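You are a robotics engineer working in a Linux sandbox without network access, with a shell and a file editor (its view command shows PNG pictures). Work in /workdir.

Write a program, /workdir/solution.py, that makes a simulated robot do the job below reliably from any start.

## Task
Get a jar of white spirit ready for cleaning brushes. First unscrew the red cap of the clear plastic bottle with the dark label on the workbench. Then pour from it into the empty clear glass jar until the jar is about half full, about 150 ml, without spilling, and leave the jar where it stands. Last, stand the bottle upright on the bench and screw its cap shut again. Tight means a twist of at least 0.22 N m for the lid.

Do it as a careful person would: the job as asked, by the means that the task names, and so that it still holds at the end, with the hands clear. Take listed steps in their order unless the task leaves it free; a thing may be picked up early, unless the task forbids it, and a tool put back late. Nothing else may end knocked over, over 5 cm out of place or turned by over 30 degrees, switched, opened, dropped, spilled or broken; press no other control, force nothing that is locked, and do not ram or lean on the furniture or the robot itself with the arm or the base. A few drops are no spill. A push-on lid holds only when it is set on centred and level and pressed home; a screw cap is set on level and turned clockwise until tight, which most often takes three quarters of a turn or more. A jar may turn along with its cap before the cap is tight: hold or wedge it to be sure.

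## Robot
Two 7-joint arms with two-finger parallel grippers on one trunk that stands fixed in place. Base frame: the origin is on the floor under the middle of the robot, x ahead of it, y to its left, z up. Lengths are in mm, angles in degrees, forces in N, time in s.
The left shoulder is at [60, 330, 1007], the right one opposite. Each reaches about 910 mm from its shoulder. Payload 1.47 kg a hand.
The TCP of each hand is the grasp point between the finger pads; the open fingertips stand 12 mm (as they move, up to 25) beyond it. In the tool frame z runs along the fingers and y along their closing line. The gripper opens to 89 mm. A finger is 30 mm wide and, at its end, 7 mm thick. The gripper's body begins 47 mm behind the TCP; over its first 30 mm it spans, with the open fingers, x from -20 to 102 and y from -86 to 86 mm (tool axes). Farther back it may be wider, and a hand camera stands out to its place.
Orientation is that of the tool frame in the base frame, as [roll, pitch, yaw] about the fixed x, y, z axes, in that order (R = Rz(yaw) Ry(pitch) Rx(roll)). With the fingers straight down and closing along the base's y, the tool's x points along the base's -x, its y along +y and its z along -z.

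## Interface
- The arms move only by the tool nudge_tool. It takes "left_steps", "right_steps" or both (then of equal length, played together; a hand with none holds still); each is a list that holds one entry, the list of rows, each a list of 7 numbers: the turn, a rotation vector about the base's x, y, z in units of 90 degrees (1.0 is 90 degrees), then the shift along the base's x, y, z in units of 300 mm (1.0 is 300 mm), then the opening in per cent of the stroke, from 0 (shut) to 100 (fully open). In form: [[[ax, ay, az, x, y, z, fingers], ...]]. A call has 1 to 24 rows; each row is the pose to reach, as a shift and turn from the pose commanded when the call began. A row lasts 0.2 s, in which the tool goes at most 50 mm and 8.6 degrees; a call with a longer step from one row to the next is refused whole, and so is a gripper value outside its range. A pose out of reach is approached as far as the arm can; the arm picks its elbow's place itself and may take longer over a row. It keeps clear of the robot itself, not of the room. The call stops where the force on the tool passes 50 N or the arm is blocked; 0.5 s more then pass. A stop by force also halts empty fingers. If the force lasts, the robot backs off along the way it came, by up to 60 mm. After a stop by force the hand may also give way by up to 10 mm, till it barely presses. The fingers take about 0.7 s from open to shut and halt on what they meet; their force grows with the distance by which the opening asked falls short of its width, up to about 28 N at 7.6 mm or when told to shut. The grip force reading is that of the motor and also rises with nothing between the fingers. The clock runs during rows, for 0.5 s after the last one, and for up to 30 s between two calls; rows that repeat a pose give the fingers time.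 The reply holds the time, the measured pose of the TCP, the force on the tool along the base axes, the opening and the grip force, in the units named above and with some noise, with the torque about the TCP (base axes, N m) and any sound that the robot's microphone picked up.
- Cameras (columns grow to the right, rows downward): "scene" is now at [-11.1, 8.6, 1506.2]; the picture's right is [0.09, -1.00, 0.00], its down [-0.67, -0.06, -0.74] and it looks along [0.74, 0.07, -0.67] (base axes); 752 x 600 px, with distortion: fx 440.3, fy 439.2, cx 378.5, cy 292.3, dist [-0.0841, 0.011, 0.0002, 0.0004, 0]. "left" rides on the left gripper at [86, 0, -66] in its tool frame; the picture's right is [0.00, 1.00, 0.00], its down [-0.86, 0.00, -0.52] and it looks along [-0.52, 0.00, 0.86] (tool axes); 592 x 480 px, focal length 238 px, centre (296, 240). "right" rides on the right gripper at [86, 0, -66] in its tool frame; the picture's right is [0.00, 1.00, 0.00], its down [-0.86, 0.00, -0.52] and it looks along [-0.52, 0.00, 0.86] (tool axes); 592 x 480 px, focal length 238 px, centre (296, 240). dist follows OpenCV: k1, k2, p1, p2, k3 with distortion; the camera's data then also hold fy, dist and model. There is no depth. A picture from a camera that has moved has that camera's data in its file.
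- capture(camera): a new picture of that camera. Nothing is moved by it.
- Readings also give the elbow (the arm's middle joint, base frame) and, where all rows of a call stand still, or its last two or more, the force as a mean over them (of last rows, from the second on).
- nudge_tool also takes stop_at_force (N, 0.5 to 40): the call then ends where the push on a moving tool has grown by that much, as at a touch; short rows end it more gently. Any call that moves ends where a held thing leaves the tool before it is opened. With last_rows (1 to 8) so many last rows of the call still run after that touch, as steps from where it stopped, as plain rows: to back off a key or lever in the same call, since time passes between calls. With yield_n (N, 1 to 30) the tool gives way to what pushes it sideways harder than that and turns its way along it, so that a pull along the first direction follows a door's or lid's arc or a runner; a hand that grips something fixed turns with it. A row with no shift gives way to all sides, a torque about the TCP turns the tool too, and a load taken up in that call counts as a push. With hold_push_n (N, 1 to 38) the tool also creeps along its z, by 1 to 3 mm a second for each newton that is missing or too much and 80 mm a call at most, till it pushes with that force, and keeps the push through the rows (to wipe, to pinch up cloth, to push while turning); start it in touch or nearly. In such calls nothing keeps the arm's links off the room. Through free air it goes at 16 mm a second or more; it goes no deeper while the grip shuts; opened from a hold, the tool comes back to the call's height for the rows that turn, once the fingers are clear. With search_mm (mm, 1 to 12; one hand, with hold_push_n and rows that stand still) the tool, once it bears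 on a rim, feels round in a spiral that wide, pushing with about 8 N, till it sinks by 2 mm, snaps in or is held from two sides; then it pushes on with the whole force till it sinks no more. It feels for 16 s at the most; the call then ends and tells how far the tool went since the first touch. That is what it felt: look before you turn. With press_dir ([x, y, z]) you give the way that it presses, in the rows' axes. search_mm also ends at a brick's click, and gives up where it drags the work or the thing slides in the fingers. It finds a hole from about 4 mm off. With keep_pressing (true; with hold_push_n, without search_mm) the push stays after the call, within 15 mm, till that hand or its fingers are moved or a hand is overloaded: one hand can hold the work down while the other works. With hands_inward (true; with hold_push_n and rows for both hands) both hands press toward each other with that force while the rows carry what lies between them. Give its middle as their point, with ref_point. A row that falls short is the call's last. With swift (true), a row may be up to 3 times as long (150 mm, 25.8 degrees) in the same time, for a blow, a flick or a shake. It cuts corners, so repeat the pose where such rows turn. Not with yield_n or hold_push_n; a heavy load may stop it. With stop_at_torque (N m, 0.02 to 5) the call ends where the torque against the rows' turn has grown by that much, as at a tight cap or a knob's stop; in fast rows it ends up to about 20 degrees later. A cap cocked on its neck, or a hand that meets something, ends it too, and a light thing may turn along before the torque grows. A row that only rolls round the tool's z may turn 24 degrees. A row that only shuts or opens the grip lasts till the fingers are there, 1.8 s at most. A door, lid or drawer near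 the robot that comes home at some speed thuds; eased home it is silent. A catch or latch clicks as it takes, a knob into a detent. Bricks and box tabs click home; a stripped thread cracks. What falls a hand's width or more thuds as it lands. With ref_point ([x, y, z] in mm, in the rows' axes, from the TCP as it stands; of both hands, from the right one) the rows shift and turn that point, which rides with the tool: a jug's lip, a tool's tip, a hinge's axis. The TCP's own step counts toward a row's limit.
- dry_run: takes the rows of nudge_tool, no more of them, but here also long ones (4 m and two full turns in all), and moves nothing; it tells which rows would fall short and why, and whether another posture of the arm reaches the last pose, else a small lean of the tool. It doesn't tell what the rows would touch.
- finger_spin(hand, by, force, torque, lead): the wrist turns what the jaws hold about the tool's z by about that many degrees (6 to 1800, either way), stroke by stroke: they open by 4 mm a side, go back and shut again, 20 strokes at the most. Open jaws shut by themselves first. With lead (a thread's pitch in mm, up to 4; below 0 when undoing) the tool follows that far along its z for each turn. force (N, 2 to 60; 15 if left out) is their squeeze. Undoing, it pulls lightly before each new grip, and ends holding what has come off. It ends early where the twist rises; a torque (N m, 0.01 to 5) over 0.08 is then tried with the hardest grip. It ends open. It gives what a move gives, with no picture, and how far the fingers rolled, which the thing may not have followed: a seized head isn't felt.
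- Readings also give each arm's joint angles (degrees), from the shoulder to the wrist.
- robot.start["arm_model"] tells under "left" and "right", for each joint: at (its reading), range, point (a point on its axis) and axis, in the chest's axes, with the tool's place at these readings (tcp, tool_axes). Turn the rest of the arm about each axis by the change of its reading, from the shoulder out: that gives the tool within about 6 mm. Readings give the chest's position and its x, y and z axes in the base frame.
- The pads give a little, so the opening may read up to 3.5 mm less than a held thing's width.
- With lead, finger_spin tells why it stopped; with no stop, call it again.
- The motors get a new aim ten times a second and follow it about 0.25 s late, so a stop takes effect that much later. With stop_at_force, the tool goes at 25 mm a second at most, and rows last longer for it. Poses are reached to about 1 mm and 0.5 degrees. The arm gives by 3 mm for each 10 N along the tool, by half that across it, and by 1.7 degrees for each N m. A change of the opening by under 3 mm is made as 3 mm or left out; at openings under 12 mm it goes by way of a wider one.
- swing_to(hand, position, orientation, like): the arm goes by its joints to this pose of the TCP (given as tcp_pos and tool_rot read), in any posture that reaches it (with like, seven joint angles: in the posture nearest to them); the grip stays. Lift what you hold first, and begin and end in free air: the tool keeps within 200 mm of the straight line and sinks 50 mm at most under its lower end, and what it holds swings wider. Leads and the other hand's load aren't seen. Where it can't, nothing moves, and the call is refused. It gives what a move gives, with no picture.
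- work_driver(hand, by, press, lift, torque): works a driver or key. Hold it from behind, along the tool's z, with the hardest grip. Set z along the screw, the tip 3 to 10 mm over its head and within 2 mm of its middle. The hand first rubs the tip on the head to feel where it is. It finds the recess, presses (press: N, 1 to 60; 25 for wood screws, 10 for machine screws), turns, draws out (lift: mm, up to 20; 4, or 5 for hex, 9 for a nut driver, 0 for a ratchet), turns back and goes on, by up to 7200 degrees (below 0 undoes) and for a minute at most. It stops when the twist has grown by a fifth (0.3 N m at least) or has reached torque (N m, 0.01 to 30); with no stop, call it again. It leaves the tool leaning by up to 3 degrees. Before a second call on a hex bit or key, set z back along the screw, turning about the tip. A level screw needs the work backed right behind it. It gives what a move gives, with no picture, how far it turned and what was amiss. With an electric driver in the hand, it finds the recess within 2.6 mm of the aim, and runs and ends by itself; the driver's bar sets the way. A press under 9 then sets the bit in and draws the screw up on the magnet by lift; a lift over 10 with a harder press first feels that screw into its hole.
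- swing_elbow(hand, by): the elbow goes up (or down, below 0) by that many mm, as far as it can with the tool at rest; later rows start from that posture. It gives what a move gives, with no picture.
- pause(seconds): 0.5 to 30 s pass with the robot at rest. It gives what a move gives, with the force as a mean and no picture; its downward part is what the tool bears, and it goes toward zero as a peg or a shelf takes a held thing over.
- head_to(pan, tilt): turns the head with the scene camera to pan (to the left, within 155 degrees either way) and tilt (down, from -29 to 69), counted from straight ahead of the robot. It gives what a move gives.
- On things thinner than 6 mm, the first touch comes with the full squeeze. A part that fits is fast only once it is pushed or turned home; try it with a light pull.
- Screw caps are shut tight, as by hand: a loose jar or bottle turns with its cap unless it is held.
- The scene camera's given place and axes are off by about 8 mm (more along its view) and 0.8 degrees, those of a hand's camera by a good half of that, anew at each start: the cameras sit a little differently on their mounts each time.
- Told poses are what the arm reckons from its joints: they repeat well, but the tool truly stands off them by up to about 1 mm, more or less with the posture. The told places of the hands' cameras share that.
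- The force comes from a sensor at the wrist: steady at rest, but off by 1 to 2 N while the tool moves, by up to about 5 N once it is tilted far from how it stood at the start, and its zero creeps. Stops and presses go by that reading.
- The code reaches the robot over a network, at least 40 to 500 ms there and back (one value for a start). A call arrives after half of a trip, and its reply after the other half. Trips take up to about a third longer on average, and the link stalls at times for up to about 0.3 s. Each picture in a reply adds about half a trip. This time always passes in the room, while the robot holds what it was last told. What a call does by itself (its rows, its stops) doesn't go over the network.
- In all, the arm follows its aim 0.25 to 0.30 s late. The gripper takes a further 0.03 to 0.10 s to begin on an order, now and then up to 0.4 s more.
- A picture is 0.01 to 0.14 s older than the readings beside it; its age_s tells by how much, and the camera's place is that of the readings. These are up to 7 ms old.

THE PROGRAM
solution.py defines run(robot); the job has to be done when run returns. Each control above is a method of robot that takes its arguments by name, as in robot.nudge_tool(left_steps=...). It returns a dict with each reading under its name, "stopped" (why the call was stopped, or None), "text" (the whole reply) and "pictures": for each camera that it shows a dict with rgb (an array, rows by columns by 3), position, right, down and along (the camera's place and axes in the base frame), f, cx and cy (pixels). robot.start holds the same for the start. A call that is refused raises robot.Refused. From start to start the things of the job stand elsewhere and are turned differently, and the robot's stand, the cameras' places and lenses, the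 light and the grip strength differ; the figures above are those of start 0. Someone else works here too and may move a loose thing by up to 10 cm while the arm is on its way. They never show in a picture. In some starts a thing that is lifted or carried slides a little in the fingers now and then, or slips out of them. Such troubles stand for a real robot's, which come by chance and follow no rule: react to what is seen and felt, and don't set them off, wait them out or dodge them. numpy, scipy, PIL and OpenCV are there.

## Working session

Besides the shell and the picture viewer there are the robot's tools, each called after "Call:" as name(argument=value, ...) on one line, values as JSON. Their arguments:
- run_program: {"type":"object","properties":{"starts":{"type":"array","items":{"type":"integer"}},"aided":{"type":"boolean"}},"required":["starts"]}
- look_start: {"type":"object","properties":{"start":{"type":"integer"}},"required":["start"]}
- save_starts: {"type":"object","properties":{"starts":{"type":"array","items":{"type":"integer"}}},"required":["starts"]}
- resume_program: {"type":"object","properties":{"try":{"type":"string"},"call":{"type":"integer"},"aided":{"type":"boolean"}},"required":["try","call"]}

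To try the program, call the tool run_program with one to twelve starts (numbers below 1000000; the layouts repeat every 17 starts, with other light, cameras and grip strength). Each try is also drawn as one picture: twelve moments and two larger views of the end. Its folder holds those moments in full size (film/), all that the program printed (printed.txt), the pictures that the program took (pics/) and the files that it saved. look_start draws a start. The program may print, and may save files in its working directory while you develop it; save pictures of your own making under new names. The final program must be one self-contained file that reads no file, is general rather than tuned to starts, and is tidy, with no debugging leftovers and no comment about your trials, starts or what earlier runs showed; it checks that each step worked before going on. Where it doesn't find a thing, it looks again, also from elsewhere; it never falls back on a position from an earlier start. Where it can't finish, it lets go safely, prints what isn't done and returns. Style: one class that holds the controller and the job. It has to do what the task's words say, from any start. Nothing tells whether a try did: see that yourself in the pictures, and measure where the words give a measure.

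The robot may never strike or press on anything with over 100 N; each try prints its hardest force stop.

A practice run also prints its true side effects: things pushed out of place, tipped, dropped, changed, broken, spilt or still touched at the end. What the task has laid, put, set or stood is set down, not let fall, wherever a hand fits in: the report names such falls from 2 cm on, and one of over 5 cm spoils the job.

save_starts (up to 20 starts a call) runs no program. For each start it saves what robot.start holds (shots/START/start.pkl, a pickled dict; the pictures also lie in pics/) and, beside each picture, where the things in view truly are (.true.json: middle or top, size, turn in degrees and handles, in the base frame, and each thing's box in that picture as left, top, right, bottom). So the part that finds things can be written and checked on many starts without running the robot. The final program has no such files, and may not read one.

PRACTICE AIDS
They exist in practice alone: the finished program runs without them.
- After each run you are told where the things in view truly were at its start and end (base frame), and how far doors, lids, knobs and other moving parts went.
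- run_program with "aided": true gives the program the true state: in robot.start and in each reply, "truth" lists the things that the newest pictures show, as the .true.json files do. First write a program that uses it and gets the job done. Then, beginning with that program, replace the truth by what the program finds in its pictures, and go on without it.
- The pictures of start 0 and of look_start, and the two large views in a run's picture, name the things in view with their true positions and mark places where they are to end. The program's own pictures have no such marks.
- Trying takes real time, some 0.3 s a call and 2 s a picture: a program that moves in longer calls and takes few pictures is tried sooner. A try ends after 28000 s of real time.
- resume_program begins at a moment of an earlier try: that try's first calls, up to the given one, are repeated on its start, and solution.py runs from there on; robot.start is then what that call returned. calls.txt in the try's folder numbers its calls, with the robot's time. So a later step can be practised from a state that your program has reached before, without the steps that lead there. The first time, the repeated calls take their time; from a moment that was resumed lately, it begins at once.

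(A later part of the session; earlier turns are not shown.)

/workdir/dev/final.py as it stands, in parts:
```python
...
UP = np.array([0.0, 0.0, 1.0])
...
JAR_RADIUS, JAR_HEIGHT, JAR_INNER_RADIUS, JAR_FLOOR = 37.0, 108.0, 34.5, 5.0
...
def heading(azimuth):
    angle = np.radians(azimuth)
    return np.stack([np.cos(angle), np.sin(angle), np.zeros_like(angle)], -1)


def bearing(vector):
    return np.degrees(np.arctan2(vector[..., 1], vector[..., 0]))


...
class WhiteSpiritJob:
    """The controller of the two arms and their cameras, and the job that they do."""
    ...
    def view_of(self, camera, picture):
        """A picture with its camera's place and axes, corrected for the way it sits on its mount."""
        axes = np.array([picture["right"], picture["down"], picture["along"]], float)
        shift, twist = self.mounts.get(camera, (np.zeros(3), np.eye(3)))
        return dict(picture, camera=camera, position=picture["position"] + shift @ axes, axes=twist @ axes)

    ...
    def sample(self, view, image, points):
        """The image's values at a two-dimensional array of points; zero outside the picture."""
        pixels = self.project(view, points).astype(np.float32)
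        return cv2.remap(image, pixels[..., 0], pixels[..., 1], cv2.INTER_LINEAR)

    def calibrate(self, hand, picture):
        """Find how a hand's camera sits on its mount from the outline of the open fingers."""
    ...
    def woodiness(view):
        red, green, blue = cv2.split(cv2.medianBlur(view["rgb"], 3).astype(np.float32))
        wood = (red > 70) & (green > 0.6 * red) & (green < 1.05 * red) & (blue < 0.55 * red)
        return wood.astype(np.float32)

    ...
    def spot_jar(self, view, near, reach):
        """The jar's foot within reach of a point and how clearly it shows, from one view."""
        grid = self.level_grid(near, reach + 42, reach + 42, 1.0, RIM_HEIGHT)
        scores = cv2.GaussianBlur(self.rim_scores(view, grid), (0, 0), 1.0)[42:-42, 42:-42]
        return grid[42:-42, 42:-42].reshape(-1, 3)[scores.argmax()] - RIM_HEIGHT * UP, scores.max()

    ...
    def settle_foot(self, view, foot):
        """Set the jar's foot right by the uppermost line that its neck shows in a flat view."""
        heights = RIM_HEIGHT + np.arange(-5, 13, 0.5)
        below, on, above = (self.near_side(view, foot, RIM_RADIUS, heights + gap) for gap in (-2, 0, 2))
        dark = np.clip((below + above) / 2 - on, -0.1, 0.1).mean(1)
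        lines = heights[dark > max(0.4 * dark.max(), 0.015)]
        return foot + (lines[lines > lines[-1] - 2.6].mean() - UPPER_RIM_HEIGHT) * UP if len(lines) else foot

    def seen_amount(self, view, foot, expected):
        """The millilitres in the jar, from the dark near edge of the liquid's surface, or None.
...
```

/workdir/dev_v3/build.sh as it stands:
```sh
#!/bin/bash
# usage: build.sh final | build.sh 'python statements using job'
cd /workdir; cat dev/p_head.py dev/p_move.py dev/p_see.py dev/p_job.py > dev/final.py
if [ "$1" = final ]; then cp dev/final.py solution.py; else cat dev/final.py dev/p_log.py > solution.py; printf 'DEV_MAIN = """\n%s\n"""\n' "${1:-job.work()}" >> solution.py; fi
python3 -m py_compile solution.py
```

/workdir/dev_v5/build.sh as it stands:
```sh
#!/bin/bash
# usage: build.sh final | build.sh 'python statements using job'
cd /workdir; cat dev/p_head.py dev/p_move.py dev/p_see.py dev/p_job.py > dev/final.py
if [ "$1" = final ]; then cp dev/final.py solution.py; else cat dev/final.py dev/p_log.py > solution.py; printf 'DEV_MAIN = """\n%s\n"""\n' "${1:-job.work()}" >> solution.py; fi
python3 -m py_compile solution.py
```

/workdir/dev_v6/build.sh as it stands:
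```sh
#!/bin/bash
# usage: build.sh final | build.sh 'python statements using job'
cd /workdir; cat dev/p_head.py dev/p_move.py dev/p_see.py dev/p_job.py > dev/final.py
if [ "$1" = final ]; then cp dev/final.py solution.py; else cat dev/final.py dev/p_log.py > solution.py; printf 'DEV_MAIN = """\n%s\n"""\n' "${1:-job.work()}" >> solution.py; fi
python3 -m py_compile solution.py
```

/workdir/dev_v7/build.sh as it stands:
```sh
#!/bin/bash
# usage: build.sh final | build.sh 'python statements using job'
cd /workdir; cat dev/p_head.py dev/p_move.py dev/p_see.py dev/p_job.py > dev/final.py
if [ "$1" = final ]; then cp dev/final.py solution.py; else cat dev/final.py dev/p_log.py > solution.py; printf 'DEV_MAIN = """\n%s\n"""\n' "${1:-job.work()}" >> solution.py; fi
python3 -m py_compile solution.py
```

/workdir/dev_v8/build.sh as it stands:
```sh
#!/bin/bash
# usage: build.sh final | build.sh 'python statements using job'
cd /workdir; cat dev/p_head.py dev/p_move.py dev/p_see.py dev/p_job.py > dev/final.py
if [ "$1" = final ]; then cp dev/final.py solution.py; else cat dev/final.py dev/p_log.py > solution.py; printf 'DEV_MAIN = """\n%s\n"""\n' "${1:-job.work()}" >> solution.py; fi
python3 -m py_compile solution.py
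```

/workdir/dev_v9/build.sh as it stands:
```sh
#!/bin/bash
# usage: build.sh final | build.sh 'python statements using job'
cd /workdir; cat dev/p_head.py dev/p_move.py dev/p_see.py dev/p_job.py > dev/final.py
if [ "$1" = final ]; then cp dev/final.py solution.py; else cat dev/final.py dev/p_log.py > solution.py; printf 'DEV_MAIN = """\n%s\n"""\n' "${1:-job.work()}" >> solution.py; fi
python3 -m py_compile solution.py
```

```bash
cd /workdir && cat > dev/t_wall2.py <<'EOF'
import sys,glob,json
exec(open('dev/final.py').read())
from PIL import Image
np.set_printoptions(precision=2,suppress=True,linewidth=200)
JARS={0:(646,0),1:(725,244),2:(664,284),3:(715,193),4:(658,14),5:(547,304),6:(671,130),7:(778,324),8:(765,191),9:(596,41),10:(624,236),11:(709,26),12:(641,259),13:(746,174),14:(726,216),15:(552,-50),16:(621,-13)}
def load(f):
    pic=json.load(open(f[:-3]+'json')); pic['rgb']=np.array(Image.open(f).convert('RGB')); return pic
j=WhiteSpiritJob.__new__(WhiteSpiritJob); j.mounts={}; j.bench=780.
seen=set(); tiles=[]
for r in sorted(glob.glob('runs/0[23]*_start*'),reverse=True):
    n=int(r.split('start')[1]); fs=sorted(glob.glob(r+'/pics/*_scene.png'))
    if n in seen or len(fs)<6 or n==310: continue
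    seen.add(n); V=[j.view_of('scene',load(f)) for f in fs]
    sp=[j.spot_jar(v,np.r_[JARS[n%17],780.],35) for v in V]; foot,sc=max(sp,key=lambda s:s[1]); out=[]
    for v,s in zip(V,sp):
        rgb=v['rgb'].astype(np.float32)+1; br=rgb[...,2]/rgb[...,0]; wood=np.median(br[j.woodiness(v)*(rgb[...,0]>130)>0])
        arc=(JAR_RADIUS+10)*heading(bearing(v["position"]-foot)+np.arange(-60,61,10)); q=j.sample(v,br,foot+arc+np.arange(0,70,8)[:,None,None]*UP)
        out.append((np.percentile(q,97)/wood,np.median(q)/wood,np.percentile(q,97),s[1]))
    o=np.array(out); print(n,'wood %.2f'%wood,' '.join('%.2f'%a+('*' if c>.7 else '') for a,b,c,d in o))
EOF
python3 dev/t_wall2.py
```

```text
311 wood 0.49 0.90 1.40 1.37 1.39 1.39 0.69 0.70 1.40 1.41 1.44* 1.41 1.42 1.42* 1.42 1.40 1.39 1.39 0.86 0.87
309 wood 0.36 2.89* 1.16 1.16 1.18 1.16 1.17 1.17 2.33* 2.32* 1.52 1.50
308 wood 0.37 1.20 1.22 1.17 1.18 1.18 1.20 1.20 2.42* 2.38* 1.49 1.49
307 wood 0.38 2.02* 1.30 1.28 1.26 1.25 1.29 1.30 2.34* 2.30* 1.52 1.49 1.51 2.33* 2.35* 1.51 1.51
306 wood 0.36 1.22 1.21 1.22 1.20 1.22 1.20 1.20 1.24 1.25 1.29 1.33 1.46 1.43 1.49 1.49 1.49 1.50 1.52 1.51 1.54 1.56 1.58 1.58 1.55 1.55
305 wood 0.34 1.19 1.19 1.17 1.16 1.21 1.20 1.24 1.28 1.41 1.46 1.47 1.44 1.48 1.47 1.48 1.52 1.51 1.52 1.53 1.54 1.54 1.56 1.55
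304 wood 0.33 1.21 1.23 1.21 1.23 1.23 1.25 1.25 1.33 1.34 1.34 1.40 1.46 1.53 1.51 1.52 1.52 1.53 1.58 1.56 1.55 1.56 1.58 1.58
303 wood 0.33 2.70* 1.24 1.20 1.22 1.25 1.24 1.21 1.36 1.35 1.41 1.49 1.56 1.56 1.61 1.62 1.82 1.62 1.63 1.63 1.67 1.60 1.61
302 wood 0.36 2.07* 1.15 1.13 1.13 1.13 1.15 1.15 1.32 1.32 1.35 1.38 1.41 1.41 1.41 1.42 1.44 1.43 1.43 1.46 1.43 1.43 1.43 1.43
301 wood 0.33 1.23 1.27 1.25 1.25 1.24 1.25 2.35* 2.36* 1.55 1.55
300 wood 0.34 2.51* 1.22 1.21 1.21 1.24 1.23 1.26 1.30 1.31 1.35 1.43 1.48 1.50 1.51 1.51 1.54 1.52 1.54 1.55 1.54 1.58 1.54 1.55 1.57 1.54 1.54 1.54
17 wood 0.34 1.53 1.52 1.53 1.53 2.46* 2.46* 2.50* 2.50* 1.51 1.52
5 wood 0.34 1.14 2.64* 2.64* 2.61* 2.62* 1.14 1.13 2.64* 2.64* 1.57 1.56
24 wood 0.38 1.19 1.22 1.20 1.18 1.19 1.21 1.20 2.36* 2.33* 1.54 1.56
216 wood 0.36 1.30 1.34 1.35 1.31 1.29 1.29 2.29* 2.30* 1.51 1.52
212 wood 0.38 1.28 1.30 1.29 1.30 1.29 1.29 1.30 1.31 1.30 1.31 1.34 1.48 1.49 1.54 1.56 1.57 1.59 1.60 1.60 1.61 1.60 1.60 1.60 1.60 1.60 1.61
201 wood 0.36 1.17 1.18 1.14 1.17 1.17 1.19 1.20 1.80 2.09* 2.16* 2.21* 2.14* 2.19* 2.18* 2.25* 2.23* 2.22* 2.23* 2.24* 2.25* 2.24* 2.24* 1.60 1.60
22 wood 0.34 1.16 2.49* 2.45* 2.45* 2.43* 1.16 1.17 2.70* 2.69* 1.53 1.51
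218 wood 0.36 1.18 1.18 1.16 1.18 1.20 1.19 1.17 2.32* 2.33* 1.55 1.55
209 wood 0.35 1.18 2.42* 2.42* 2.39* 2.39* 1.21 1.21 2.39* 2.39* 1.58 1.58
206 wood 0.36 1.29 2.22* 2.21* 2.20* 2.20* 1.31 1.72 2.53* 2.52* 1.53 1.53 1.57 2.52* 2.51* 1.56 1.56
23 wood 0.35 1.19 1.22 1.22 1.21 1.21 1.21 1.21 2.26* 1.57 1.56
220 wood 0.36 1.22 1.21 1.18 1.19 1.23 1.22 1.22 1.22 1.27 1.23 1.40 1.42 1.44 1.42 1.43 1.42 1.41 1.44 1.47 1.51 1.52 1.51 1.50 1.51 1.49
204 wood 0.35 1.22 1.23 1.22 1.23 1.23 1.27 1.27 1.31 1.42 1.43 1.47 1.51 1.56 1.57 1.55 1.55 1.56 1.57 1.58 1.58 1.58 1.60 1.61
227 wood 0.33 1.20 1.23 1.22 1.20 1.19 1.20 1.19 1.21 2.11* 2.17* 2.17* 2.18* 2.18* 2.20* 2.21* 2.22* 2.22* 2.22* 2.23* 2.23* 2.23* 2.23* 2.23* 2.24* 2.26* 2.26* 1.90 1.55
225 wood 0.34 1.26 1.26 1.25 1.26 1.26 1.27 1.27 1.26 1.44 1.48 1.48 1.47 1.48 1.46 1.45 1.46 1.47 1.48 1.51 1.56 1.53
221 wood 0.35 1.19 1.19 1.18 1.18 1.17 1.20 1.20 1.19 1.22 1.38 1.37 1.37 1.40 1.44 1.45 1.47 1.47 1.49 1.49 1.50 1.49 1.51 1.54 1.51 1.52 1.52
219 wood 0.36 1.18 1.20 1.18 1.20 1.20 1.23 1.22 1.22 1.33 1.36 1.39 1.42 1.56 1.45 1.44 1.44 1.45 1.45 1.46 1.49 1.49 1.47 1.48
217 wood 0.34 1.17 1.18 1.16 1.16 1.16 1.18 1.17 1.16 1.25 1.36 1.42 1.44 1.51 1.48 1.49 1.54 1.50 1.56 1.52 1.59 1.58 1.57 1.58 1.54 1.55 1.54
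215 wood 0.36 1.24 1.25 1.25 1.24 1.26 1.25 1.21 1.21 1.20 1.23 1.24 1.25 1.25 1.39 1.38 1.43 1.48 1.49 1.51 1.51 1.53 1.54 1.56 1.53 1.55 1.55 1.55 1.56 1.55
214 wood 0.35 1.57 1.57 1.56 1.56 1.54 1.54 1.53 1.55 2.32* 1.63
213 wood 0.36 1.19 1.21 1.19 1.19 1.20 1.21 1.21 1.40 1.44 1.45 1.44 1.45 1.47 1.47 1.49 1.50 1.52 1.53 1.54 1.53 1.53 1.53
211 wood 0.36 1.28 1.27 1.30 1.28 1.28 1.29 1.29 2.30* 1.54
210 wood 0.37 1.15 1.16 1.13 1.12 1.13 1.14 1.14 1.20 1.32 1.23 1.42 1.43 1.53 1.48 1.48 1.47 1.48 1.53 1.52 1.65 1.52 1.52 1.54 1.51 1.51
208 wood 0.32 1.21 1.22 1.21 1.18 1.19 1.22 1.20 1.43 1.43 1.38 1.49 1.53 1.56 1.55 1.54 1.55 1.55 1.57 1.55 1.55 1.56 1.61 1.59 1.59 1.60
207 wood 0.36 2.74* 1.22 1.19 1.20 1.20 1.22 1.21 2.04* 1.55
205 wood 0.33 1.30 1.33 1.33 1.32 1.31 1.32 1.33 2.30* 1.64
203 wood 0.35 1.34 1.34 1.33 1.32 1.34 1.34 1.35 1.42 1.39 1.44 1.47 1.47 1.45 1.46 1.50 1.49 1.47 1.49 1.51 1.49 1.50
202 wood 0.35 1.19 1.21 1.19 1.21 1.20 1.21 1.22 1.29 1.36 1.37 1.41 1.41 1.45 1.45 1.46 1.45 1.45 1.47 1.49 1.50 1.46 1.47 1.49
200 wood 0.34 1.21 1.19 1.20 1.18 1.19 1.20 1.21 1.24 1.41 1.42 1.44 1.47 1.51 1.53 1.57 1.54 1.56 1.56 1.56 1.61 1.58 1.59 1.59 1.57
```

```bash
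cd /workdir && cat > dev/t_seq.py <<'EOF'
import sys,glob,re
for a in sys.argv[1:]:
  for r in sorted(glob.glob(f'runs/{a}_start*')):
    L=open(r+'/printed.txt').read().split('\n'); on=None; t=0; out=[]; cam=''; F=None; F0=None
    for l in L:
        m=re.search(r' t=([\d.]+) (\w+) (\w*)',l)
        if m:
            t=float(m[1])
            f=re.search(r'F=\[[-\d.]+, [-\d.]+, ([-\d.]+)\]',l)
            if f and m[3]=='left':
                F=float(f[1])
                if m[2]=='pause' and not out: F0=F
        m=re.search(r'lift_bottle \((\d+), ([\d.]+)',l)
        if m: on=float(m[2]); c=m[1]
        m=re.search(r"watch_jar \('(\w+)",l)
        if m and not out: cam=m[1]
        m=re.search(r"seen_amount \((\S+), 'tilt', ([\d.]+)",l)
        if m and on:
            v='-' if m[1]=='None' else '%d'%float(m[1])
            if float(m[2])>30: out.append((t,float(m[2])-on,v,(F-F0)/.00765))
            else: out.append((t,None,v,0))
    if out:
        p=[o for o in out if o[1] is not None]; dt=(p[min(5,len(p)-1)][0]-p[0][0])/min(5,len(p)-1)
        print(r[5:],cam,c,'dt %.1f'%dt,' '.join(f'{o[1]:.1f}:{o[2]}({o[3]:.0f})' if o[1] is not None else f'=> {o[2]}' for o in out))
EOF
python3 dev/t_seq.py 025 031 033
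```

```text
025_start213 scene 374 dt 1.0 0.0:18(-50) 0.7:-(-76) 1.3:24(-37) 2.1:34(81) 3.0:53(-24) 3.5:73(29) 3.9:84(-10) 4.2:101(42) 4.4:112(42) 4.5:126(55) 4.5:136(51) 4.5:144(55) -7.5:149(153)
025_start214 right 410 dt 1.3 0.0:-(-7) 1.0:-(20) 1.9:-(-7) 2.9:33(20) 3.4:49(20) 3.6:65(59) 4.1:82(33) 4.4:94(111) 4.7:105(98) 4.9:122(150) 4.9:132(132) 4.9:138(135) 5.0:143(137) 5.2:151(176) -6.8:156(142)
025_start215 scene 405 dt 1.2 -0.1:-(30) 0.9:-(-22) 1.9:-(-9) 2.8:18(-22) 3.5:33(-22) 4.0:53(43) 4.4:69(95) 4.9:87(69) 5.1:99(108) 5.3:116(122) 5.3:130(115) 5.3:133(122) 5.4:142(135) 5.6:146(161) -6.4:154(139)
025_start216 right 439 dt 0.9 0.0:-(-25) 1.0:-(14) 1.9:-(41) 2.9:-(14) 3.9:-(14) 4.8:-(1) 5.8:-(14) 6.8:-(54) 7.6:73(80) 7.6:94(88) 7.6:104(103) 7.7:116(119) 7.8:125(158) 7.9:130(158) 8.0:136(171) 8.2:145(145) -3.8:150(188)
025_start217 scene 424 dt 1.2 -0.1:-(17) 0.9:-(17) 1.9:-(30) 2.8:16(17) 3.6:24(30) 4.1:45(56) 4.7:59(82) 5.1:77(95) 5.5:94(95) 5.7:109(122) 5.7:118(122) 5.8:128(122) 5.9:135(122) 6.0:143(148) 6.1:149(148) -5.9:155(159)
025_start218 right 442 dt 1.4 0.0:-(-18) 1.0:-(34) 2.0:32(-5) 2.4:35(21) 2.9:50(-18) 3.6:61(8) 4.1:76(8) 4.7:89(73) 5.0:101(73) 5.2:107(47) 5.5:131(60) 5.5:143(93) -6.5:150(131)
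025_start219 scene 376 dt 0.9 -0.1:-(-7) 0.9:-(-7) 1.9:-(-7) 2.8:32(20) 3.3:41(33) 3.7:60(46) 4.2:77(72) 4.6:92(85) 4.8:108(124) 4.9:124(111) 4.9:135(124) 4.9:142(132) -7.1:150(140)
025_start221 scene 426 dt 0.9 0.0:-(25) 0.9:-(12) 1.9:-(25) 2.9:-(51) 3.7:22(51) 4.4:31(25) 5.0:54(77) 5.4:70(129) 5.8:89(103) 6.1:106(116) 6.1:119(129) 6.1:131(137) 6.1:136(152) 6.2:143(156) 6.3:149(182) -5.7:157(175)
025_start225 scene 337 dt 0.9 -0.1:20(48) 0.6:21(9) 1.2:28(-17) 2.1:40(9) 2.8:60(48) 3.3:75(9) 3.6:94(114) 3.8:107(61) 3.9:123(75) 3.9:138(86) -8.1:145(166)
025_start227 scene 443 dt 1.1 0.0:-(41) 1.0:-(54) 1.8:13(54) 2.6:-(14) 3.4:16(27) 4.3:23(1) 5.2:42(54) 5.8:60(80) 6.2:80(119) 6.5:97(145) 6.6:110(145) 6.6:122(145) 6.6:127(158) 6.7:140(171) 6.8:139(171) 7.0:144(158) 7.3:157(197) -4.7:161(187)
031_start201 right 380 dt 1.8 -0.1:11(-37) 0.7:13(16) 1.5:24(-24) 2.3:42(55) 2.8:66(3) 3.1:81(3) 3.4:95(42) 3.6:105(55) 3.8:119(29) 3.9:131(55) 3.9:136(73) 4.0:140(81) 4.2:145(68) 4.4:152(133) => 154
031_start206 right 424 dt 1.4 -0.1:-(10) 0.9:-(24) 1.9:-(-16) 2.8:-(24) 3.8:-(50) 4.8:63(102) 4.8:99(102) => 96 4.5:96(154) 5.1:107(128) 5.5:117(128) 5.6:127(154) 5.7:136(141) 5.7:141(180) 5.9:149(180) => 162
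031_start209 right 380 dt 1.4 -0.1:-(33) 0.9:-(-7) 1.9:28(72) 2.4:54(59) 2.6:65(111) 3.0:82(124) 3.4:92(163) 3.7:108(150) 3.8:121(124) 3.8:130(142) 3.8:133(150) 4.0:147(176) => 142
031_start216 right 387 dt 0.9 -0.1:-(-26) 0.9:-(78) 1.9:-(-65) 2.9:-(-65) 3.8:16(39) 4.5:43(13) 4.8:55(39) 5.2:84(65) 5.4:99(92) 5.4:105(88) 5.7:111(105) 6.0:128(144) 6.0:138(144) => 152
031_start218 right 409 dt 1.4 -0.1:-(-21) 0.9:-(71) 1.9:-(-86) 2.8:18(-21) 3.5:38(31) 3.9:60(58) 4.3:76(84) 4.6:88(44) 4.9:109(84) 4.9:113(97) 5.0:124(136) 5.2:133(149) 5.2:137(162) 5.4:141(136) 5.6:150(136) => 161
031_start22 right 357 dt 1.2 0.0:-(-4) 1.0:-(22) 1.9:-(-4) 2.9:51(75) 3.1:70(75) 3.1:79(90) 3.5:92(114) 3.9:104(127) 4.1:112(114) 4.3:125(140) 4.3:133(153) 4.4:144(153) => 147
031_start24 right 361 dt 2.1 -0.1:-(35) 0.9:-(-17) 1.9:24(75) 2.5:38(61) 2.9:61(48) 3.3:75(75) 3.6:100(101) 3.7:105(101) 3.8:120(114) 3.9:122(114) 4.0:127(127) 4.3:137(114) 4.4:144(114) => 146
031_start5 right 365 dt 1.8 0.0:-(-24) 1.0:-(3) 1.9:-(3) 2.9:60(3) 3.0:81(68) 3.0:95(84) 3.1:105(68) 3.3:115(107) 3.5:123(94) 3.6:126(107) 3.8:129(159) 4.0:139(133) 4.2:146(133) => 146
033_start17 scene 399 dt 1.3 -0.1:-(16) 0.9:-(29) 1.9:-(29) 2.8:24(68) 3.4:45(81) 3.7:64(120) 4.1:78(107) 4.5:98(133) 4.6:112(159) 4.6:116(158) 4.7:130(159) 4.8:140(173) => 137
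033_start201 scene 460 dt 1.8 0.0:-(-24) 1.0:-(3) 1.9:-(-115) 2.9:-(-50) 3.9:15(81) 4.6:25(3) 5.2:49(42) 5.7:69(29) 6.0:85(81) 6.2:100(107) 6.4:116(81) 6.4:125(77) 6.4:129(85) 6.5:142(81) => 146
033_start212 scene 430 dt 1.1 -0.1:-(-3) 0.9:-(-3) 1.9:-(-29) 2.9:-(-3) 3.8:-(-16) 4.8:17(10) 5.5:38(24) 5.9:55(50) 6.3:70(76) 6.8:86(89) 7.1:104(89) 7.2:114(102) 7.2:124(115) 7.2:132(128) 7.3:136(154) 7.5:144(154) 7.7:150(141) => 153
033_start216 right 421 dt 0.9 0.0:-(-1) 1.0:-(25) 1.9:-(-1) 2.9:-(-1) 3.9:-(12) 4.9:-(38) 5.8:19(90) 6.5:28(38) 7.0:55(77) 7.5:75(103) 7.7:94(142) 7.8:106(156) 7.9:119(169) 7.9:121(182) 8.0:133(142) 8.2:136(169) 8.3:150(182) => 165
033_start24 right 379 dt 2.1 0.0:-(24) 0.9:-(50) 1.9:-(-3) 2.9:28(50) 3.4:52(76) 3.6:63(76) 4.0:80(141) 4.5:95(115) 4.7:112(128) 4.7:117(125) 4.8:120(128) 5.0:134(128) 5.1:140(115) => 146
033_start5 right 393 dt 1.8 0.0:-(-12) 0.9:-(-25) 1.9:34(41) 2.4:52(54) 2.5:67(80) 3.0:77(106) 3.5:97(54) 3.7:111(80) 3.7:119(102) 3.8:126(145) 3.9:131(80) 4.1:137(132) 4.3:143(132) 4.5:147(158) => 148
```

```bash
cd /workdir && cat > dev/t_replay.py <<'EOF'
"""Replay the level readings of final-build runs from their saved pictures."""
import sys,glob,json,re
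exec(open('dev/final.py').read())
from PIL import Image
warnings.simplefilter('ignore')
JARS={0:(646,0),1:(725,244),2:(664,284),3:(715,193),4:(658,14),5:(547,304),6:(671,130),7:(778,324),8:(765,191),9:(596,41),10:(624,236),11:(709,26),12:(641,259),13:(746,174),14:(726,216),15:(552,-50),16:(621,-13)}
def load(f):
    pic=json.load(open(f[:-3]+'json')); pic['rgb']=np.array(Image.open(f).convert('RGB')); return pic
C=np.array([[0,1,0],[-.857,0,-.515],[-.515,0,.857]])
def pose_of(pic):
    tool=np.array([pic['right'],pic['down'],pic['along']]).T@C; return np.array(pic['position'])-tool@[86,0,-66],tool
for a in sys.argv[1:]:
  for r in sorted(glob.glob(f'runs/{a}*')):
    n=int(r.split('start')[1]); j=WhiteSpiritJob.__new__(WhiteSpiritJob); j.mounts={}; j.bench=780.; j.jar=np.r_[JARS[n%17],780.]
    p=load(r+'/pics/000_right.png'); j.pose=lambda h:pose_of(p); j.calibrate('right',p)
    calls=[l.split() for l in open(r+'/calls.txt')]; caps=[(int(c[0]),float(c[1])) for c in calls if c[-1]=='capture']
    fs=[f for f in sorted(glob.glob(r+'/pics/*.png')) if not f.split('/')[-1].startswith('000')]
    pauses=[int(c[0]) for c in calls if c[-1]=='pause']; out=[]; foot=None
    for (k,t),f in zip(caps,fs):
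        if len(pauses)<4 or k<pauses[1] or 'left' in f: continue
        cam=f.split('_')[-1][:-4]; v=j.view_of(cam,load(f))
        prev=max(q for q in pauses if q<k); nxt=min([q for q in pauses if q>k] or [0])
        seq=[c[-1] for c in calls[prev:nxt-1]]
        pouring=nxt and all(s==('nudge_tool','capture')[i%2] for i,s in enumerate(seq)) and len(seq)>4
        if not pouring:
            ft,sc=j.spot_jar(v,j.jar,35)
            if sc>.25 and cam=='scene': sfoot=ft
            if cam=='right' and sc>.15: rfoot=j.settle_foot(v,ft)
            if out and k==prev+2: am=j.seen_amount(v,sfoot,last); out.append(f'=> {am and round(am)}')
            continue
        if not out: last=0; out.append(cam); t0=t
        am=j.seen_amount(v,sfoot if cam=='scene' else rfoot,last+10); last=am or last; out.append(f'{t-t0:.1f}:{round(am) if am else "-"}')
    print(n,' '.join(out))
EOF
python3 dev/t_replay.py 037
```

```text
300 scene 0.0:- 1.0:- 2.1:- 3.2:- 4.3:16 5.4:28 6.5:49 7.5:67 8.6:88 9.7:103 10.8:116 11.9:127 13.0:132 14.1:142 15.1:139 16.2:146 17.3:145 18.4:159 => 168
301 right 0.0:- 1.0:- 2.0:13 3.0:13 4.0:22 5.0:36 6.0:59 7.0:71 7.9:81 8.9:104 9.9:115 10.9:133 11.9:140 => 154
302 scene 0.0:- 1.9:- 3.7:- 5.5:23 7.3:46 9.2:66 10.9:82 12.8:96 14.7:104 16.6:115 18.4:121 20.3:134 22.2:143 => 150
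303 scene 0.0:- 1.5:- 3.0:13 4.6:20 6.1:42 7.7:59 9.2:77 10.7:98 12.3:113 13.8:127 15.4:135 16.9:146 => 146
304 scene 0.0:- 1.8:- 3.6:- 5.4:- 7.2:45 9.0:67 10.9:85 12.7:95 14.5:105 16.3:113 18.1:123 19.9:135 21.7:146 => 146
305 scene 0.0:- 1.5:- 3.1:- 4.6:29 6.2:56 7.7:76 9.3:90 10.8:106 12.4:117 13.9:131 15.4:130 17.0:141 18.5:144 20.1:151 => 149
306 scene 0.0:- 1.1:- 2.2:15 3.2:24 4.3:43 5.4:60 6.5:77 7.6:98 8.6:114 9.7:128 10.8:130 11.9:139 13.0:147 => 154
307 right 0.0:- 1.2:- 2.4:- 3.6:38 4.7:48 5.9:74 7.0:103 33.9:116 35.1:121 36.2:128 37.4:136 38.5:143 39.7:148 => 165
308 right 0.0:- 1.0:- 2.0:- 3.1:- 4.1:12 5.1:32 6.2:58 7.2:77 8.2:94 9.2:107 10.2:124 11.3:133 12.3:130 13.3:147 => 160
309 right 0.0:- 1.0:- 2.0:- 3.0:12 4.0:22 5.0:45 6.1:64 7.1:78 8.1:95 9.1:110 10.1:125 11.2:136 12.2:143 => 162
310 
311 scene 0.0:- 1.2:- 2.5:- 3.7:- 4.9:- 6.2:- 7.6:- 8.8:- 10.1:- => None
```

```bash
cd /workdir && dev/build.sh '
print("joints", job.state["right_joint angles"], job.state["right_elbow"], [ (np.round(r).tolist()) for r in job.state["arm_model"]["right"]["range"]] if "arm_model" in job.state else "")
job.bench=780.; job.bottle=np.array([650.,-229,780]); job.jar=np.array([658.,14,780]); job.openings["right"]=100.
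job.attempt("over", lambda: job.travel("right", job.over(job.bottle, 70), 310))
job.attempt("aside", lambda: job.wait_aside("right"))
job.attempt("swing", lambda: job.swing("right", *READY["right"]))
job.attempt("over", lambda: job.travel("right", job.over(job.bottle, 70), 310))
job.attempt("aside", lambda: job.wait_aside("right"))
job.attempt("swing", lambda: job.swing("right", *READY["right"]))
job.attempt("swing", lambda: job.swing("right", *READY["right"]))
'; grep -h -A3 "nudge_tool right.*STOP: stopped in row . (right hand): the force" runs/03[13]_*/printed.txt | grep -E "^#1[6-9] " | cut -c1-150 | head -60
```

```text
#16 [7s] t=33.5 nudge_tool right p=[570.4, -300.5, 1025.7] F=[-0.9, 1.0, -3.1] w=88.7/34.4 q=[-104, 37, 116, 132, -59, 40, 42] STOP: stopped in row 9 
#17 [5s] t=35.4 nudge_tool right p=[570.0, -300.2, 1025.6] F=[-1.21, 0.96, -1.18] w=88.7/88.7 q=[-104, 37, 116, 132, -59, 41, 41]
#18 [3s] t=37.1 nudge_tool right p=[540.8, -300.9, 1117.2] F=[-1.2, 1.1, -0.9] w=88.7/88.7 q=[-108, 44, 130, 126, -52, 57, 36]
#19 [3s] t=39.5 nudge_tool right p=[570.4, -299.0, 1096.3] F=[0.2, 0.3, 0.3] w=88.7/88.7 q=[-62, 27, 85, 86, -27, 91, 19]
#16 [7s] t=31.3 nudge_tool right p=[620.9, -120.3, 1027.2] F=[0.2, 0.4, -2.9] w=88.7/34.4 q=[-60, 20, 86, 117, -40, 31, 28] STOP: stopped in row 9 (ri
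#17 [4s] t=32.9 nudge_tool right p=[620.2, -119.9, 1027.4] F=[0.17, 0.49, -0.39] w=88.7/88.7 q=[-61, 20, 86, 117, -40, 30, 28]
#18 [2s] t=34.3 nudge_tool right p=[592.7, -130.9, 1118.7] F=[-0.1, 0.3, 0.4] w=88.7/88.7 q=[-80, 24, 112, 113, -38, 45, 25]
#19 [3s] t=36.5 nudge_tool right p=[619.9, -119.6, 1097.0] F=[-0.1, 0.0, -0.1] w=88.7/88.7 q=[-11, 40, 61, 55, -34, 101, 16]
#16 [7s] t=32.3 nudge_tool right p=[620.1, -119.5, 1025.3] F=[-0.3, 0.7, -2.6] w=88.8/34.4 q=[-61, 13, 83, 120, -31, 23, 22] STOP: stopped in row 9 (r
#17 [4s] t=33.9 nudge_tool right p=[620.5, -119.0, 1025.2] F=[-0.36, 0.75, -0.18] w=88.8/88.8 q=[-60, 13, 83, 120, -31, 23, 22]
#18 [2s] t=35.2 nudge_tool right p=[591.2, -130.9, 1115.9] F=[0.0, 1.0, 0.2] w=88.8/88.8 q=[-88, 21, 117, 116, -34, 39, 23]
#19 [3s] t=37.5 nudge_tool right p=[620.3, -120.5, 1095.4] F=[-0.3, 0.0, 0.4] w=88.8/88.8 q=[-10, 38, 58, 56, -32, 99, 15]
#16 [7s] t=31.2 nudge_tool right p=[570.2, -300.0, 1024.4] F=[0.3, 0.1, -2.8] w=88.9/34.3 q=[-105, 36, 116, 133, -58, 39, 40] STOP: stopped in row 9 (
#17 [4s] t=32.8 nudge_tool right p=[569.8, -299.9, 1024.4] F=[0.12, 0.05, -0.54] w=88.9/88.9 q=[-106, 36, 116, 133, -58, 39, 40]
#18 [2s] t=34.2 nudge_tool right p=[540.6, -302.0, 1115.8] F=[0.3, 0.1, -0.2] w=88.9/88.9 q=[-110, 43, 130, 127, -51, 56, 36]
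#19 [3s] t=36.4 nudge_tool right p=[570.0, -299.8, 1094.8] F=[0.1, -0.1, 0.0] w=88.9/88.9 q=[-61, 25, 83, 86, -24, 90, 18]
#16 [7s] t=36.4 nudge_tool right p=[619.9, -119.6, 1024.1] F=[-0.6, -1.1, -2.8] w=88.8/34.4 q=[-60, 14, 83, 120, -31, 25, 22] STOP: stopped in row 9 (
#17 [4s] t=37.9 nudge_tool right p=[619.3, -119.5, 1024.2] F=[-0.41, -1.18, -0.88] w=88.8/88.8 q=[-61, 14, 84, 120, -31, 24, 22]
#18 [2s] t=39.2 nudge_tool right p=[591.6, -131.6, 1115.6] F=[-0.4, -1.2, -0.3] w=88.8/88.8 q=[-87, 21, 116, 115, -33, 40, 23]
#19 [5s] t=42.1 nudge_tool right p=[619.0, -120.6, 1093.8] F=[0.1, 0.0, -0.2] w=88.8/88.8 q=[-10, 38, 58, 56, -32, 99, 15]
#16 [6s] t=31.6 nudge_tool right p=[650.5, -230.2, 1028.3] F=[0.6, -2.6, -5.0] w=88.9/33.8 q=[-78, 20, 87, 124, -65, 14, 49] STOP: stopped in row 9 (r
#17 [4s] t=33.4 nudge_tool right p=[650.3, -230.3, 1028.3] F=[1.01, -2.55, -2.38] w=88.9/88.6 q=[-78, 20, 87, 124, -65, 14, 49]
#18 [2s] t=34.8 nudge_tool right p=[613.2, -235.9, 1111.2] F=[1.2, -2.6, -1.6] w=88.9/88.6 q=[-99, 31, 117, 124, -59, 31, 41]
#19 [3s] t=37.3 nudge_tool right p=[649.8, -229.8, 1096.7] F=[-0.4, -0.2, 0.1] w=88.9/88.6 q=[-23, 41, 65, 55, -37, 102, 17]
#16 [6s] t=32.8 nudge_tool right p=[570.3, -300.0, 1025.3] F=[-1.2, 1.1, -3.2] w=88.7/34.4 q=[-104, 37, 116, 132, -59, 40, 41] STOP: stopped in row 9 
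#17 [3s] t=34.5 nudge_tool right p=[569.9, -299.8, 1025.3] F=[-1.24, 1.01, -1.22] w=88.7/88.7 q=[-105, 37, 116, 133, -59, 40, 41]
#18 [2s] t=36.0 nudge_tool right p=[541.5, -302.3, 1116.8] F=[-1.3, 1.2, -0.8] w=88.7/88.7 q=[-109, 44, 130, 126, -52, 56, 36]
#19 [3s] t=38.4 nudge_tool right p=[570.3, -301.1, 1095.0] F=[0.2, -0.1, -0.2] w=88.7/88.7 q=[-62, 27, 85, 86, -27, 91, 18]
#16 [6s] t=36.7 nudge_tool right p=[620.3, -119.4, 1026.5] F=[0.2, 0.0, -3.5] w=88.8/34.4 q=[-66, 14, 86, 125, -45, 13, 34] STOP: stopped in row 9 (ri
#17 [4s] t=38.6 nudge_tool right p=[620.5, -120.2, 1026.5] F=[0.13, 0.18, -0.76] w=88.8/88.8 q=[-66, 15, 86, 124, -45, 13, 34]
#18 [2s] t=40.2 nudge_tool right p=[587.1, -133.1, 1112.7] F=[0.2, -0.2, -0.1] w=88.8/88.8 q=[-91, 26, 119, 122, -47, 31, 33]
#19 [3s] t=42.9 nudge_tool right p=[619.7, -119.8, 1096.1] F=[0.3, -0.3, 0.2] w=88.8/88.8 q=[-10, 40, 60, 55, -34, 101, 16]
#16 [6s] t=34.6 nudge_tool right p=[620.4, -120.2, 1025.7] F=[-0.1, 0.1, -2.2] w=88.7/34.3 q=[-60, 14, 83, 119, -28, 25, 20] STOP: stopped in row 9 (r
#17 [4s] t=36.4 nudge_tool right p=[620.2, -120.1, 1026.1] F=[-0.21, 0.32, -0.32] w=88.7/88.7 q=[-60, 13, 83, 119, -28, 25, 20]
#18 [2s] t=37.9 nudge_tool right p=[591.2, -130.2, 1116.4] F=[-0.1, 0.6, 0.3] w=88.7/88.7 q=[-88, 20, 117, 115, -32, 40, 22]
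#19 [3s] t=40.4 nudge_tool right p=[619.5, -119.1, 1095.4] F=[0.0, -0.1, -0.4] w=88.7/88.7 q=[-10, 38, 58, 56, -32, 99, 15]
```

Call:
resume_program(try="037_start310", call=18)

```text
start 310: the program ran to its end; ended at 49 s after 7 calls; force stops 0; side effects: none; picture: runs/038_start310/film.png
truly, at the start (base frame, mm): white spirit bottle middle [817.0, 28.0, 901.0], turned 48.0 degrees; brush jar middle [658.0, 14.0, 834.0], turned 51.0 degrees
truly, at the end (base frame, mm): white spirit bottle middle [650.0, -228.0, 901.0], turned 33.0 degrees; brush jar middle [658.0, 14.0, 834.0], turned 51.0 degrees; lid middle [650.0, -228.0, 1015.0], turned 33.0 degrees
113, -93, 166] {'right hand out of reach, approached as far as the arm can': 'row 7 (row 7: joint 6 at its end (1 is at the shoulder); short by 8.0 mm and 10.0 degrees)'}
Not done: over, as the right hand's move ended early: out of reach.
#2 [4s] t=39.1 nudge_tool right p=[519.4, -280.4, 1189.4] F=[0.3, 0.9, -0.6] w=88.9/88.9 q=[-99, -22, 69, 89, -129, -72, 129]
#3 [5s] t=42.9 swing_to right p=[520.0, -279.7, 1189.8] F=[0.2, 0.6, -0.4] w=88.9/88.9 q=[-105, 52, 135, 122, -48, 61, 20]
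#4 [4s] t=45.2 nudge_tool right p=[650.2, -229.1, 1095.5] F=[0.0, 0.1, 0.3] w=88.9/88.9 q=[-23, 41, 65, 55, -37, 101, 17]
#5 [3s] t=47.5 nudge_tool right p=[519.3, -280.0, 1190.5] F=[0.3, 0.8, -0.5] w=88.9/88.9 q=[-110, 49, 136, 122, -43, 58, 17]
#6 [1s] t=48.5 swing_to right p=[519.5, -279.9, 1190.3] F=[0.2, 0.8, -0.9] w=88.9/88.9 q=[-105, 52, 135, 122, -47, 61, 20]
#7 [2s] t=49.4 swing_to right p=[519.4, -279.6, 1190.0] F=[0.3, 0.8, -0.6] w=88.9/88.9 q=[-105, 52, 135, 122, -47, 61, 20]
real end 00:38:54
```

```bash
cd /workdir && head -4 runs/038_start310/printed.txt | cut -c1-400; for r in runs/0[12]*_start*; do n=${r##*start}; if [ $((n%17)) = 4 ] || [ $((n%17)) = 6 ]; then echo $r; grep -E "^#(1[0-9]) .*nudge_tool right" $r/printed.txt | sed 's/.*p=/p=/; s/F=.*w=/w=/' | cut -c1-100; fi; done | tail -60; cat dev/kin.py | head -60
```

```text
real start 00:38:32
joints [-79.4, -20.5, 66.2, 116.9, -104.7, -30.8, 111.2] [92.0, -240.1, 1289.0] [[-175.0, 175.0], [-116.0, 118.0], [-175.0, 175.0], [-3.0, 181.0], [-175.0, 175.0], [-95.0, 178.0], [-175.0, 175.0]]
#1 [3s] t=36.7 nudge_tool right p=[631.8, -232.7, 1099.0] F=[0.1, 0.6, -0.1] w=88.9/88.9 q=[-160, -54, 106, 25, -113, -93, 166] {'right hand out of reach, approached as far as the arm can': 'row 7 (row 7: joint 6 at its end (1 is at the shoulder); short by 8.0 mm and 10.0 degrees)'}
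Not done: over, as the right hand's move ended early: out of reach.
p=[808.6, 3.7, 1028.8] w=88.7/88.7 q=[-7, 54, 52, 68, -71, 28, 38]
p=[809.2, 3.1, 1028.0] w=88.7/34.0 q=[-7, 54, 52, 68, -71, 28, 38]
p=[809.0, 3.0, 1046.9] w=88.7/34.0 q=[-7, 53, 53, 66, -69, 29, 36]
p=[619.6, -120.3, 1046.3] w=88.7/34.0 q=[-74, 8, 89, 127, -59, 1, 49]
p=[620.2, -120.3, 1028.1] w=88.7/34.0 q=[-50, 6, 63, 126, -64, -4, 56] STOP: stopped in row 10 (righ
p=[620.1, -120.1, 1027.3] w=88.7/88.7 q=[-48, 6, 60, 126, -67, -4, 58]
p=[583.0, -133.7, 1107.5] w=88.7/88.7 q=[-97, 26, 120, 129, -63, 20, 47]
p=[619.4, -119.5, 1098.6] w=88.7/88.7 q=[-10, 40, 62, 54, -36, 101, 16]
runs/022_start208
p=[815.6, 27.7, 1028.3] w=88.7/88.7 q=[-3, 57, 50, 62, -69, 27, 35]
p=[815.1, 28.7, 1027.2] w=88.7/34.1 q=[-2, 57, 49, 62, -69, 27, 35]
p=[815.2, 28.8, 1044.7] w=88.7/34.1 q=[-2, 56, 51, 61, -67, 29, 33]
p=[639.6, -190.1, 1044.2] w=88.7/34.1 q=[-81, 4, 88, 129, -52, -4, 45]
p=[640.5, -190.0, 1027.1] w=88.7/34.1 q=[-36, 4, 40, 126, -71, -7, 64] STOP: stopped in row 10 (righ
p=[640.1, -189.7, 1027.1] w=88.7/88.7 q=[-36, 4, 40, 126, -70, -7, 62]
p=[600.0, -199.8, 1105.7] w=88.7/88.7 q=[24, -14, -12, 136, -14, 4, 11]
p=[640.0, -190.2, 1096.2] w=88.7/88.3 q=[24, 29, -17, 57, 8, 95, -4]
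runs/022_start210
p=[810.6, 0.3, 1026.0] w=88.9/88.9 q=[-7, 54, 50, 68, -69, 27, 37]
p=[811.0, -0.2, 1026.2] w=88.9/33.9 q=[-7, 54, 50, 68, -69, 27, 37]
p=[810.8, -0.3, 1044.3] w=88.9/33.9 q=[-7, 53, 51, 67, -67, 28, 35]
p=[649.1, -220.4, 1044.9] w=88.9/33.9 q=[-81, 6, 86, 128, -50, -2, 42]
p=[650.6, -220.2, 1026.3] w=88.9/33.9 q=[-47, 4, 50, 127, -60, -5, 52] STOP: stopped in row 10 (righ
p=[650.2, -220.1, 1026.1] w=88.9/88.9 q=[-51, 5, 54, 128, -56, -5, 49]
p=[609.5, -226.5, 1107.1] w=88.9/88.9 q=[-110, 24, 122, 129, -61, 18, 46]
p=[649.0, -219.4, 1096.1] w=88.9/88.9 q=[-19, 40, 60, 53, -35, 102, 16]
runs/025_start225
p=[775.6, 7.6, 1059.2] w=88.8/88.8 q=[-13, 47, 55, 77, -74, 25, 43]
p=[817.9, 29.4, 1024.7] w=88.8/88.8 q=[-3, 58, 52, 61, -73, 27, 37]
p=[818.0, 28.9, 1025.1] w=88.8/34.0 q=[-3, 58, 52, 61, -74, 27, 37]
p=[817.6, 28.8, 1041.7] w=88.8/34.0 q=[-3, 58, 53, 61, -72, 28, 35]
p=[639.8, -181.2, 1042.8] w=88.8/33.6 q=[-63, 4, 69, 127, -63, -6, 55]
p=[641.2, -181.5, 1026.5] w=88.8/33.6 q=[-46, 7, 51, 121, -92, -4, 82] STOP: stopped in row 9 (right
p=[640.6, -180.8, 1026.0] w=88.8/88.8 q=[-46, 7, 51, 121, -93, -4, 84]
runs/025_start227
p=[772.2, -16.4, 1064.4] w=88.8/88.8 q=[-17, 45, 57, 80, -72, 27, 42]
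p=[812.5, 2.2, 1030.5] w=88.8/88.8 q=[-8, 55, 53, 67, -73, 28, 38]
p=[812.3, 2.6, 1030.7] w=88.8/33.9 q=[-8, 55, 53, 67, -73, 28, 38]
p=[812.3, 3.1, 1047.0] w=88.8/33.9 q=[-8, 54, 54, 65, -71, 30, 36]
p=[640.0, -180.3, 1047.9] w=88.8/33.9 q=[-79, 8, 88, 126, -58, 1, 48]
p=[640.3, -180.3, 1030.9] w=88.8/33.9 q=[-59, 6, 66, 127, -62, -3, 54] STOP: stopped in row 9 (right
p=[640.4, -180.4, 1030.8] w=88.8/88.8 q=[-59, 6, 66, 126, -63, -3, 54]
runs/028_start23
p=[810.6, 0.2, 1027.4] w=88.7/88.7 q=[-7, 53, 49, 68, -70, 26, 38]
p=[810.5, 0.5, 1027.4] w=88.7/34.1 q=[-7, 53, 49, 68, -70, 26, 38]
p=[810.9, 0.4, 1045.4] w=88.7/34.1 q=[-7, 52, 50, 67, -67, 28, 35]
p=[619.4, -119.5, 1045.8] w=88.7/34.1 q=[-73, 5, 87, 128, -55, -2, 46]
p=[620.0, -119.7, 1027.1] w=88.7/34.1 q=[-35, 4, 46, 125, -72, -6, 64] STOP: stopped in row 10 (righ
p=[620.0, -119.5, 1026.6] w=88.7/88.7 q=[-36, 4, 48, 126, -68, -5, 60]
p=[582.8, -133.9, 1106.3] w=88.7/88.7 q=[-97, 26, 120, 129, -64, 19, 48]
p=[619.7, -119.1, 1098.1] w=88.7/88.7 q=[-10, 41, 62, 53, -36, 103, 16]
runs/029_start23
p=[811.6, -0.4, 1026.2] w=88.7/88.7 q=[-7, 53, 50, 68, -70, 26, 37]
p=[811.3, -0.3, 1025.9] w=88.7/34.4 q=[-7, 53, 49, 68, -70, 26, 38]
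p=[811.9, -0.5, 1043.9] w=88.7/34.1 q=[-7, 53, 51, 67, -68, 28, 35]
p=[620.2, -120.4, 1044.3] w=88.7/34.1 q=[-71, 6, 85, 128, -55, -3, 47]
p=[620.6, -119.8, 1025.8] w=88.7/34.1 q=[-40, 5, 52, 126, -67, -5, 59] STOP: stopped in row 10 (righ
p=[620.1, -120.4, 1025.0] w=88.7/88.7 q=[-38, 5, 50, 126, -69, -5, 61]
p=[581.7, -134.3, 1105.6] w=88.7/88.7 q=[-98, 26, 121, 129, -65, 18, 48]
p=[619.5, -120.7, 1096.7] w=88.7/88.7 q=[-12, 40, 63, 56, -36, 101, 16]
import numpy as np, pickle
from scipy.spatial.transform import Rotation as Rot
def rot(axis, a):
    x,y,z=axis; c,s=np.cos(a),np.sin(a); t=1-c
    return np.array([[t*x*x+c,t*x*y-s*z,t*x*z+s*y],[t*x*y+s*z,t*y*y+c,t*y*z-s*x],[t*x*z-s*y,t*y*z+s*x,t*z*z+c]])
class Arm:
    def __init__(s,start,hand):
        m=start['arm_model'][hand]; o=np.array(start['chest position'])
        s.at=np.radians(m['at']); s.ax=np.array(m['axis']); s.ax/=np.linalg.norm(s.ax,axis=1)[:,None]
        s.pt=np.array(m['point'])+o; s.tcp=np.array(m['tcp'])+o; s.R=np.array(m['tool_axes']).T; s.rng=np.radians(m['range'])
    def fk(s,q):
        R=np.eye(3); t=np.zeros(3); A=[];P=[]
        for i in range(7):
            A.append(R@s.ax[i]); P.append(R@s.pt[i]+t)
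            r=rot(s.ax[i],q[i]-s.at[i]); t=t+R@(s.pt[i]-r@s.pt[i]); R=R@r
        return R@s.tcp+t, R@s.R, np.array(A), np.array(P)
    def ik(s,p,R,q0,it=60,pull=0.0,rest=None):
        q=np.array(q0,float)
        for k in range(it):
            t,Rq,A,P=s.fk(q)
            e=np.r_[(p-t)/300,Rot.from_matrix(R@Rq.T).as_rotvec()]
            if np.linalg.norm(e)<1e-3 and not pull: break
            J=np.vstack([np.cross(A,t-P).T/300,A.T])
            Ji=J.T@np.linalg.inv(J@J.T+1e-3*np.eye(6))
            dq=Ji@e
            if pull: dq+=pull*(np.eye(7)-Ji@J)@(rest-q)
            dq*=min(1,0.4/max(1e-9,np.abs(dq).max()))
            q=np.clip(q+dq,s.rng[:,0],s.rng[:,1])
        return q,np.linalg.norm(e)
def side(az,roll=0):
    z=np.array([np.cos(np.radians(az)),np.sin(np.radians(az)),0]); x=np.array([0,0,1.]); 
    return rot(z,np.radians(roll))@np.c_[x,np.cross(z,x),z]
if __name__=='__main__':
    np.set_printoptions(precision=0,suppress=True,linewidth=200)
    st=pickle.load(open('shots/0/start.pkl','rb'))
    a=Arm(st,'right')
    print(a.fk(np.radians([-48.2, -59.6, 51.0, 160.1, 159.8, 35.9, -120.4]))[0])
    for h in ('right','left'):
        t,R,A,P=Arm(st,h).fk(np.zeros(7)); print(t,R.round(2),A.round(2),P,sep='\n')
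    rng=np.random.default_rng(0)
    for p,az in [((841,-271,900),0),((600,-330,900),0),((640,150,900),25),((800,189,920),15)]:
        print(p,az); S=[]
        for k in range(150):
            q,e=a.ik(np.array(p),side(az),rng.uniform(a.rng[:,0],a.rng[:,1]))
            if e<2e-3: S.append(np.r_[np.degrees(q),a.fk(q)[3][3],a.fk(q)[3][4]])
        S=np.array(S); S=S[(S[:,9]>1000)&(S[:,5]>0)]
        print(S[np.argsort(S[:,8])][::max(1,len(S)//14)])
```

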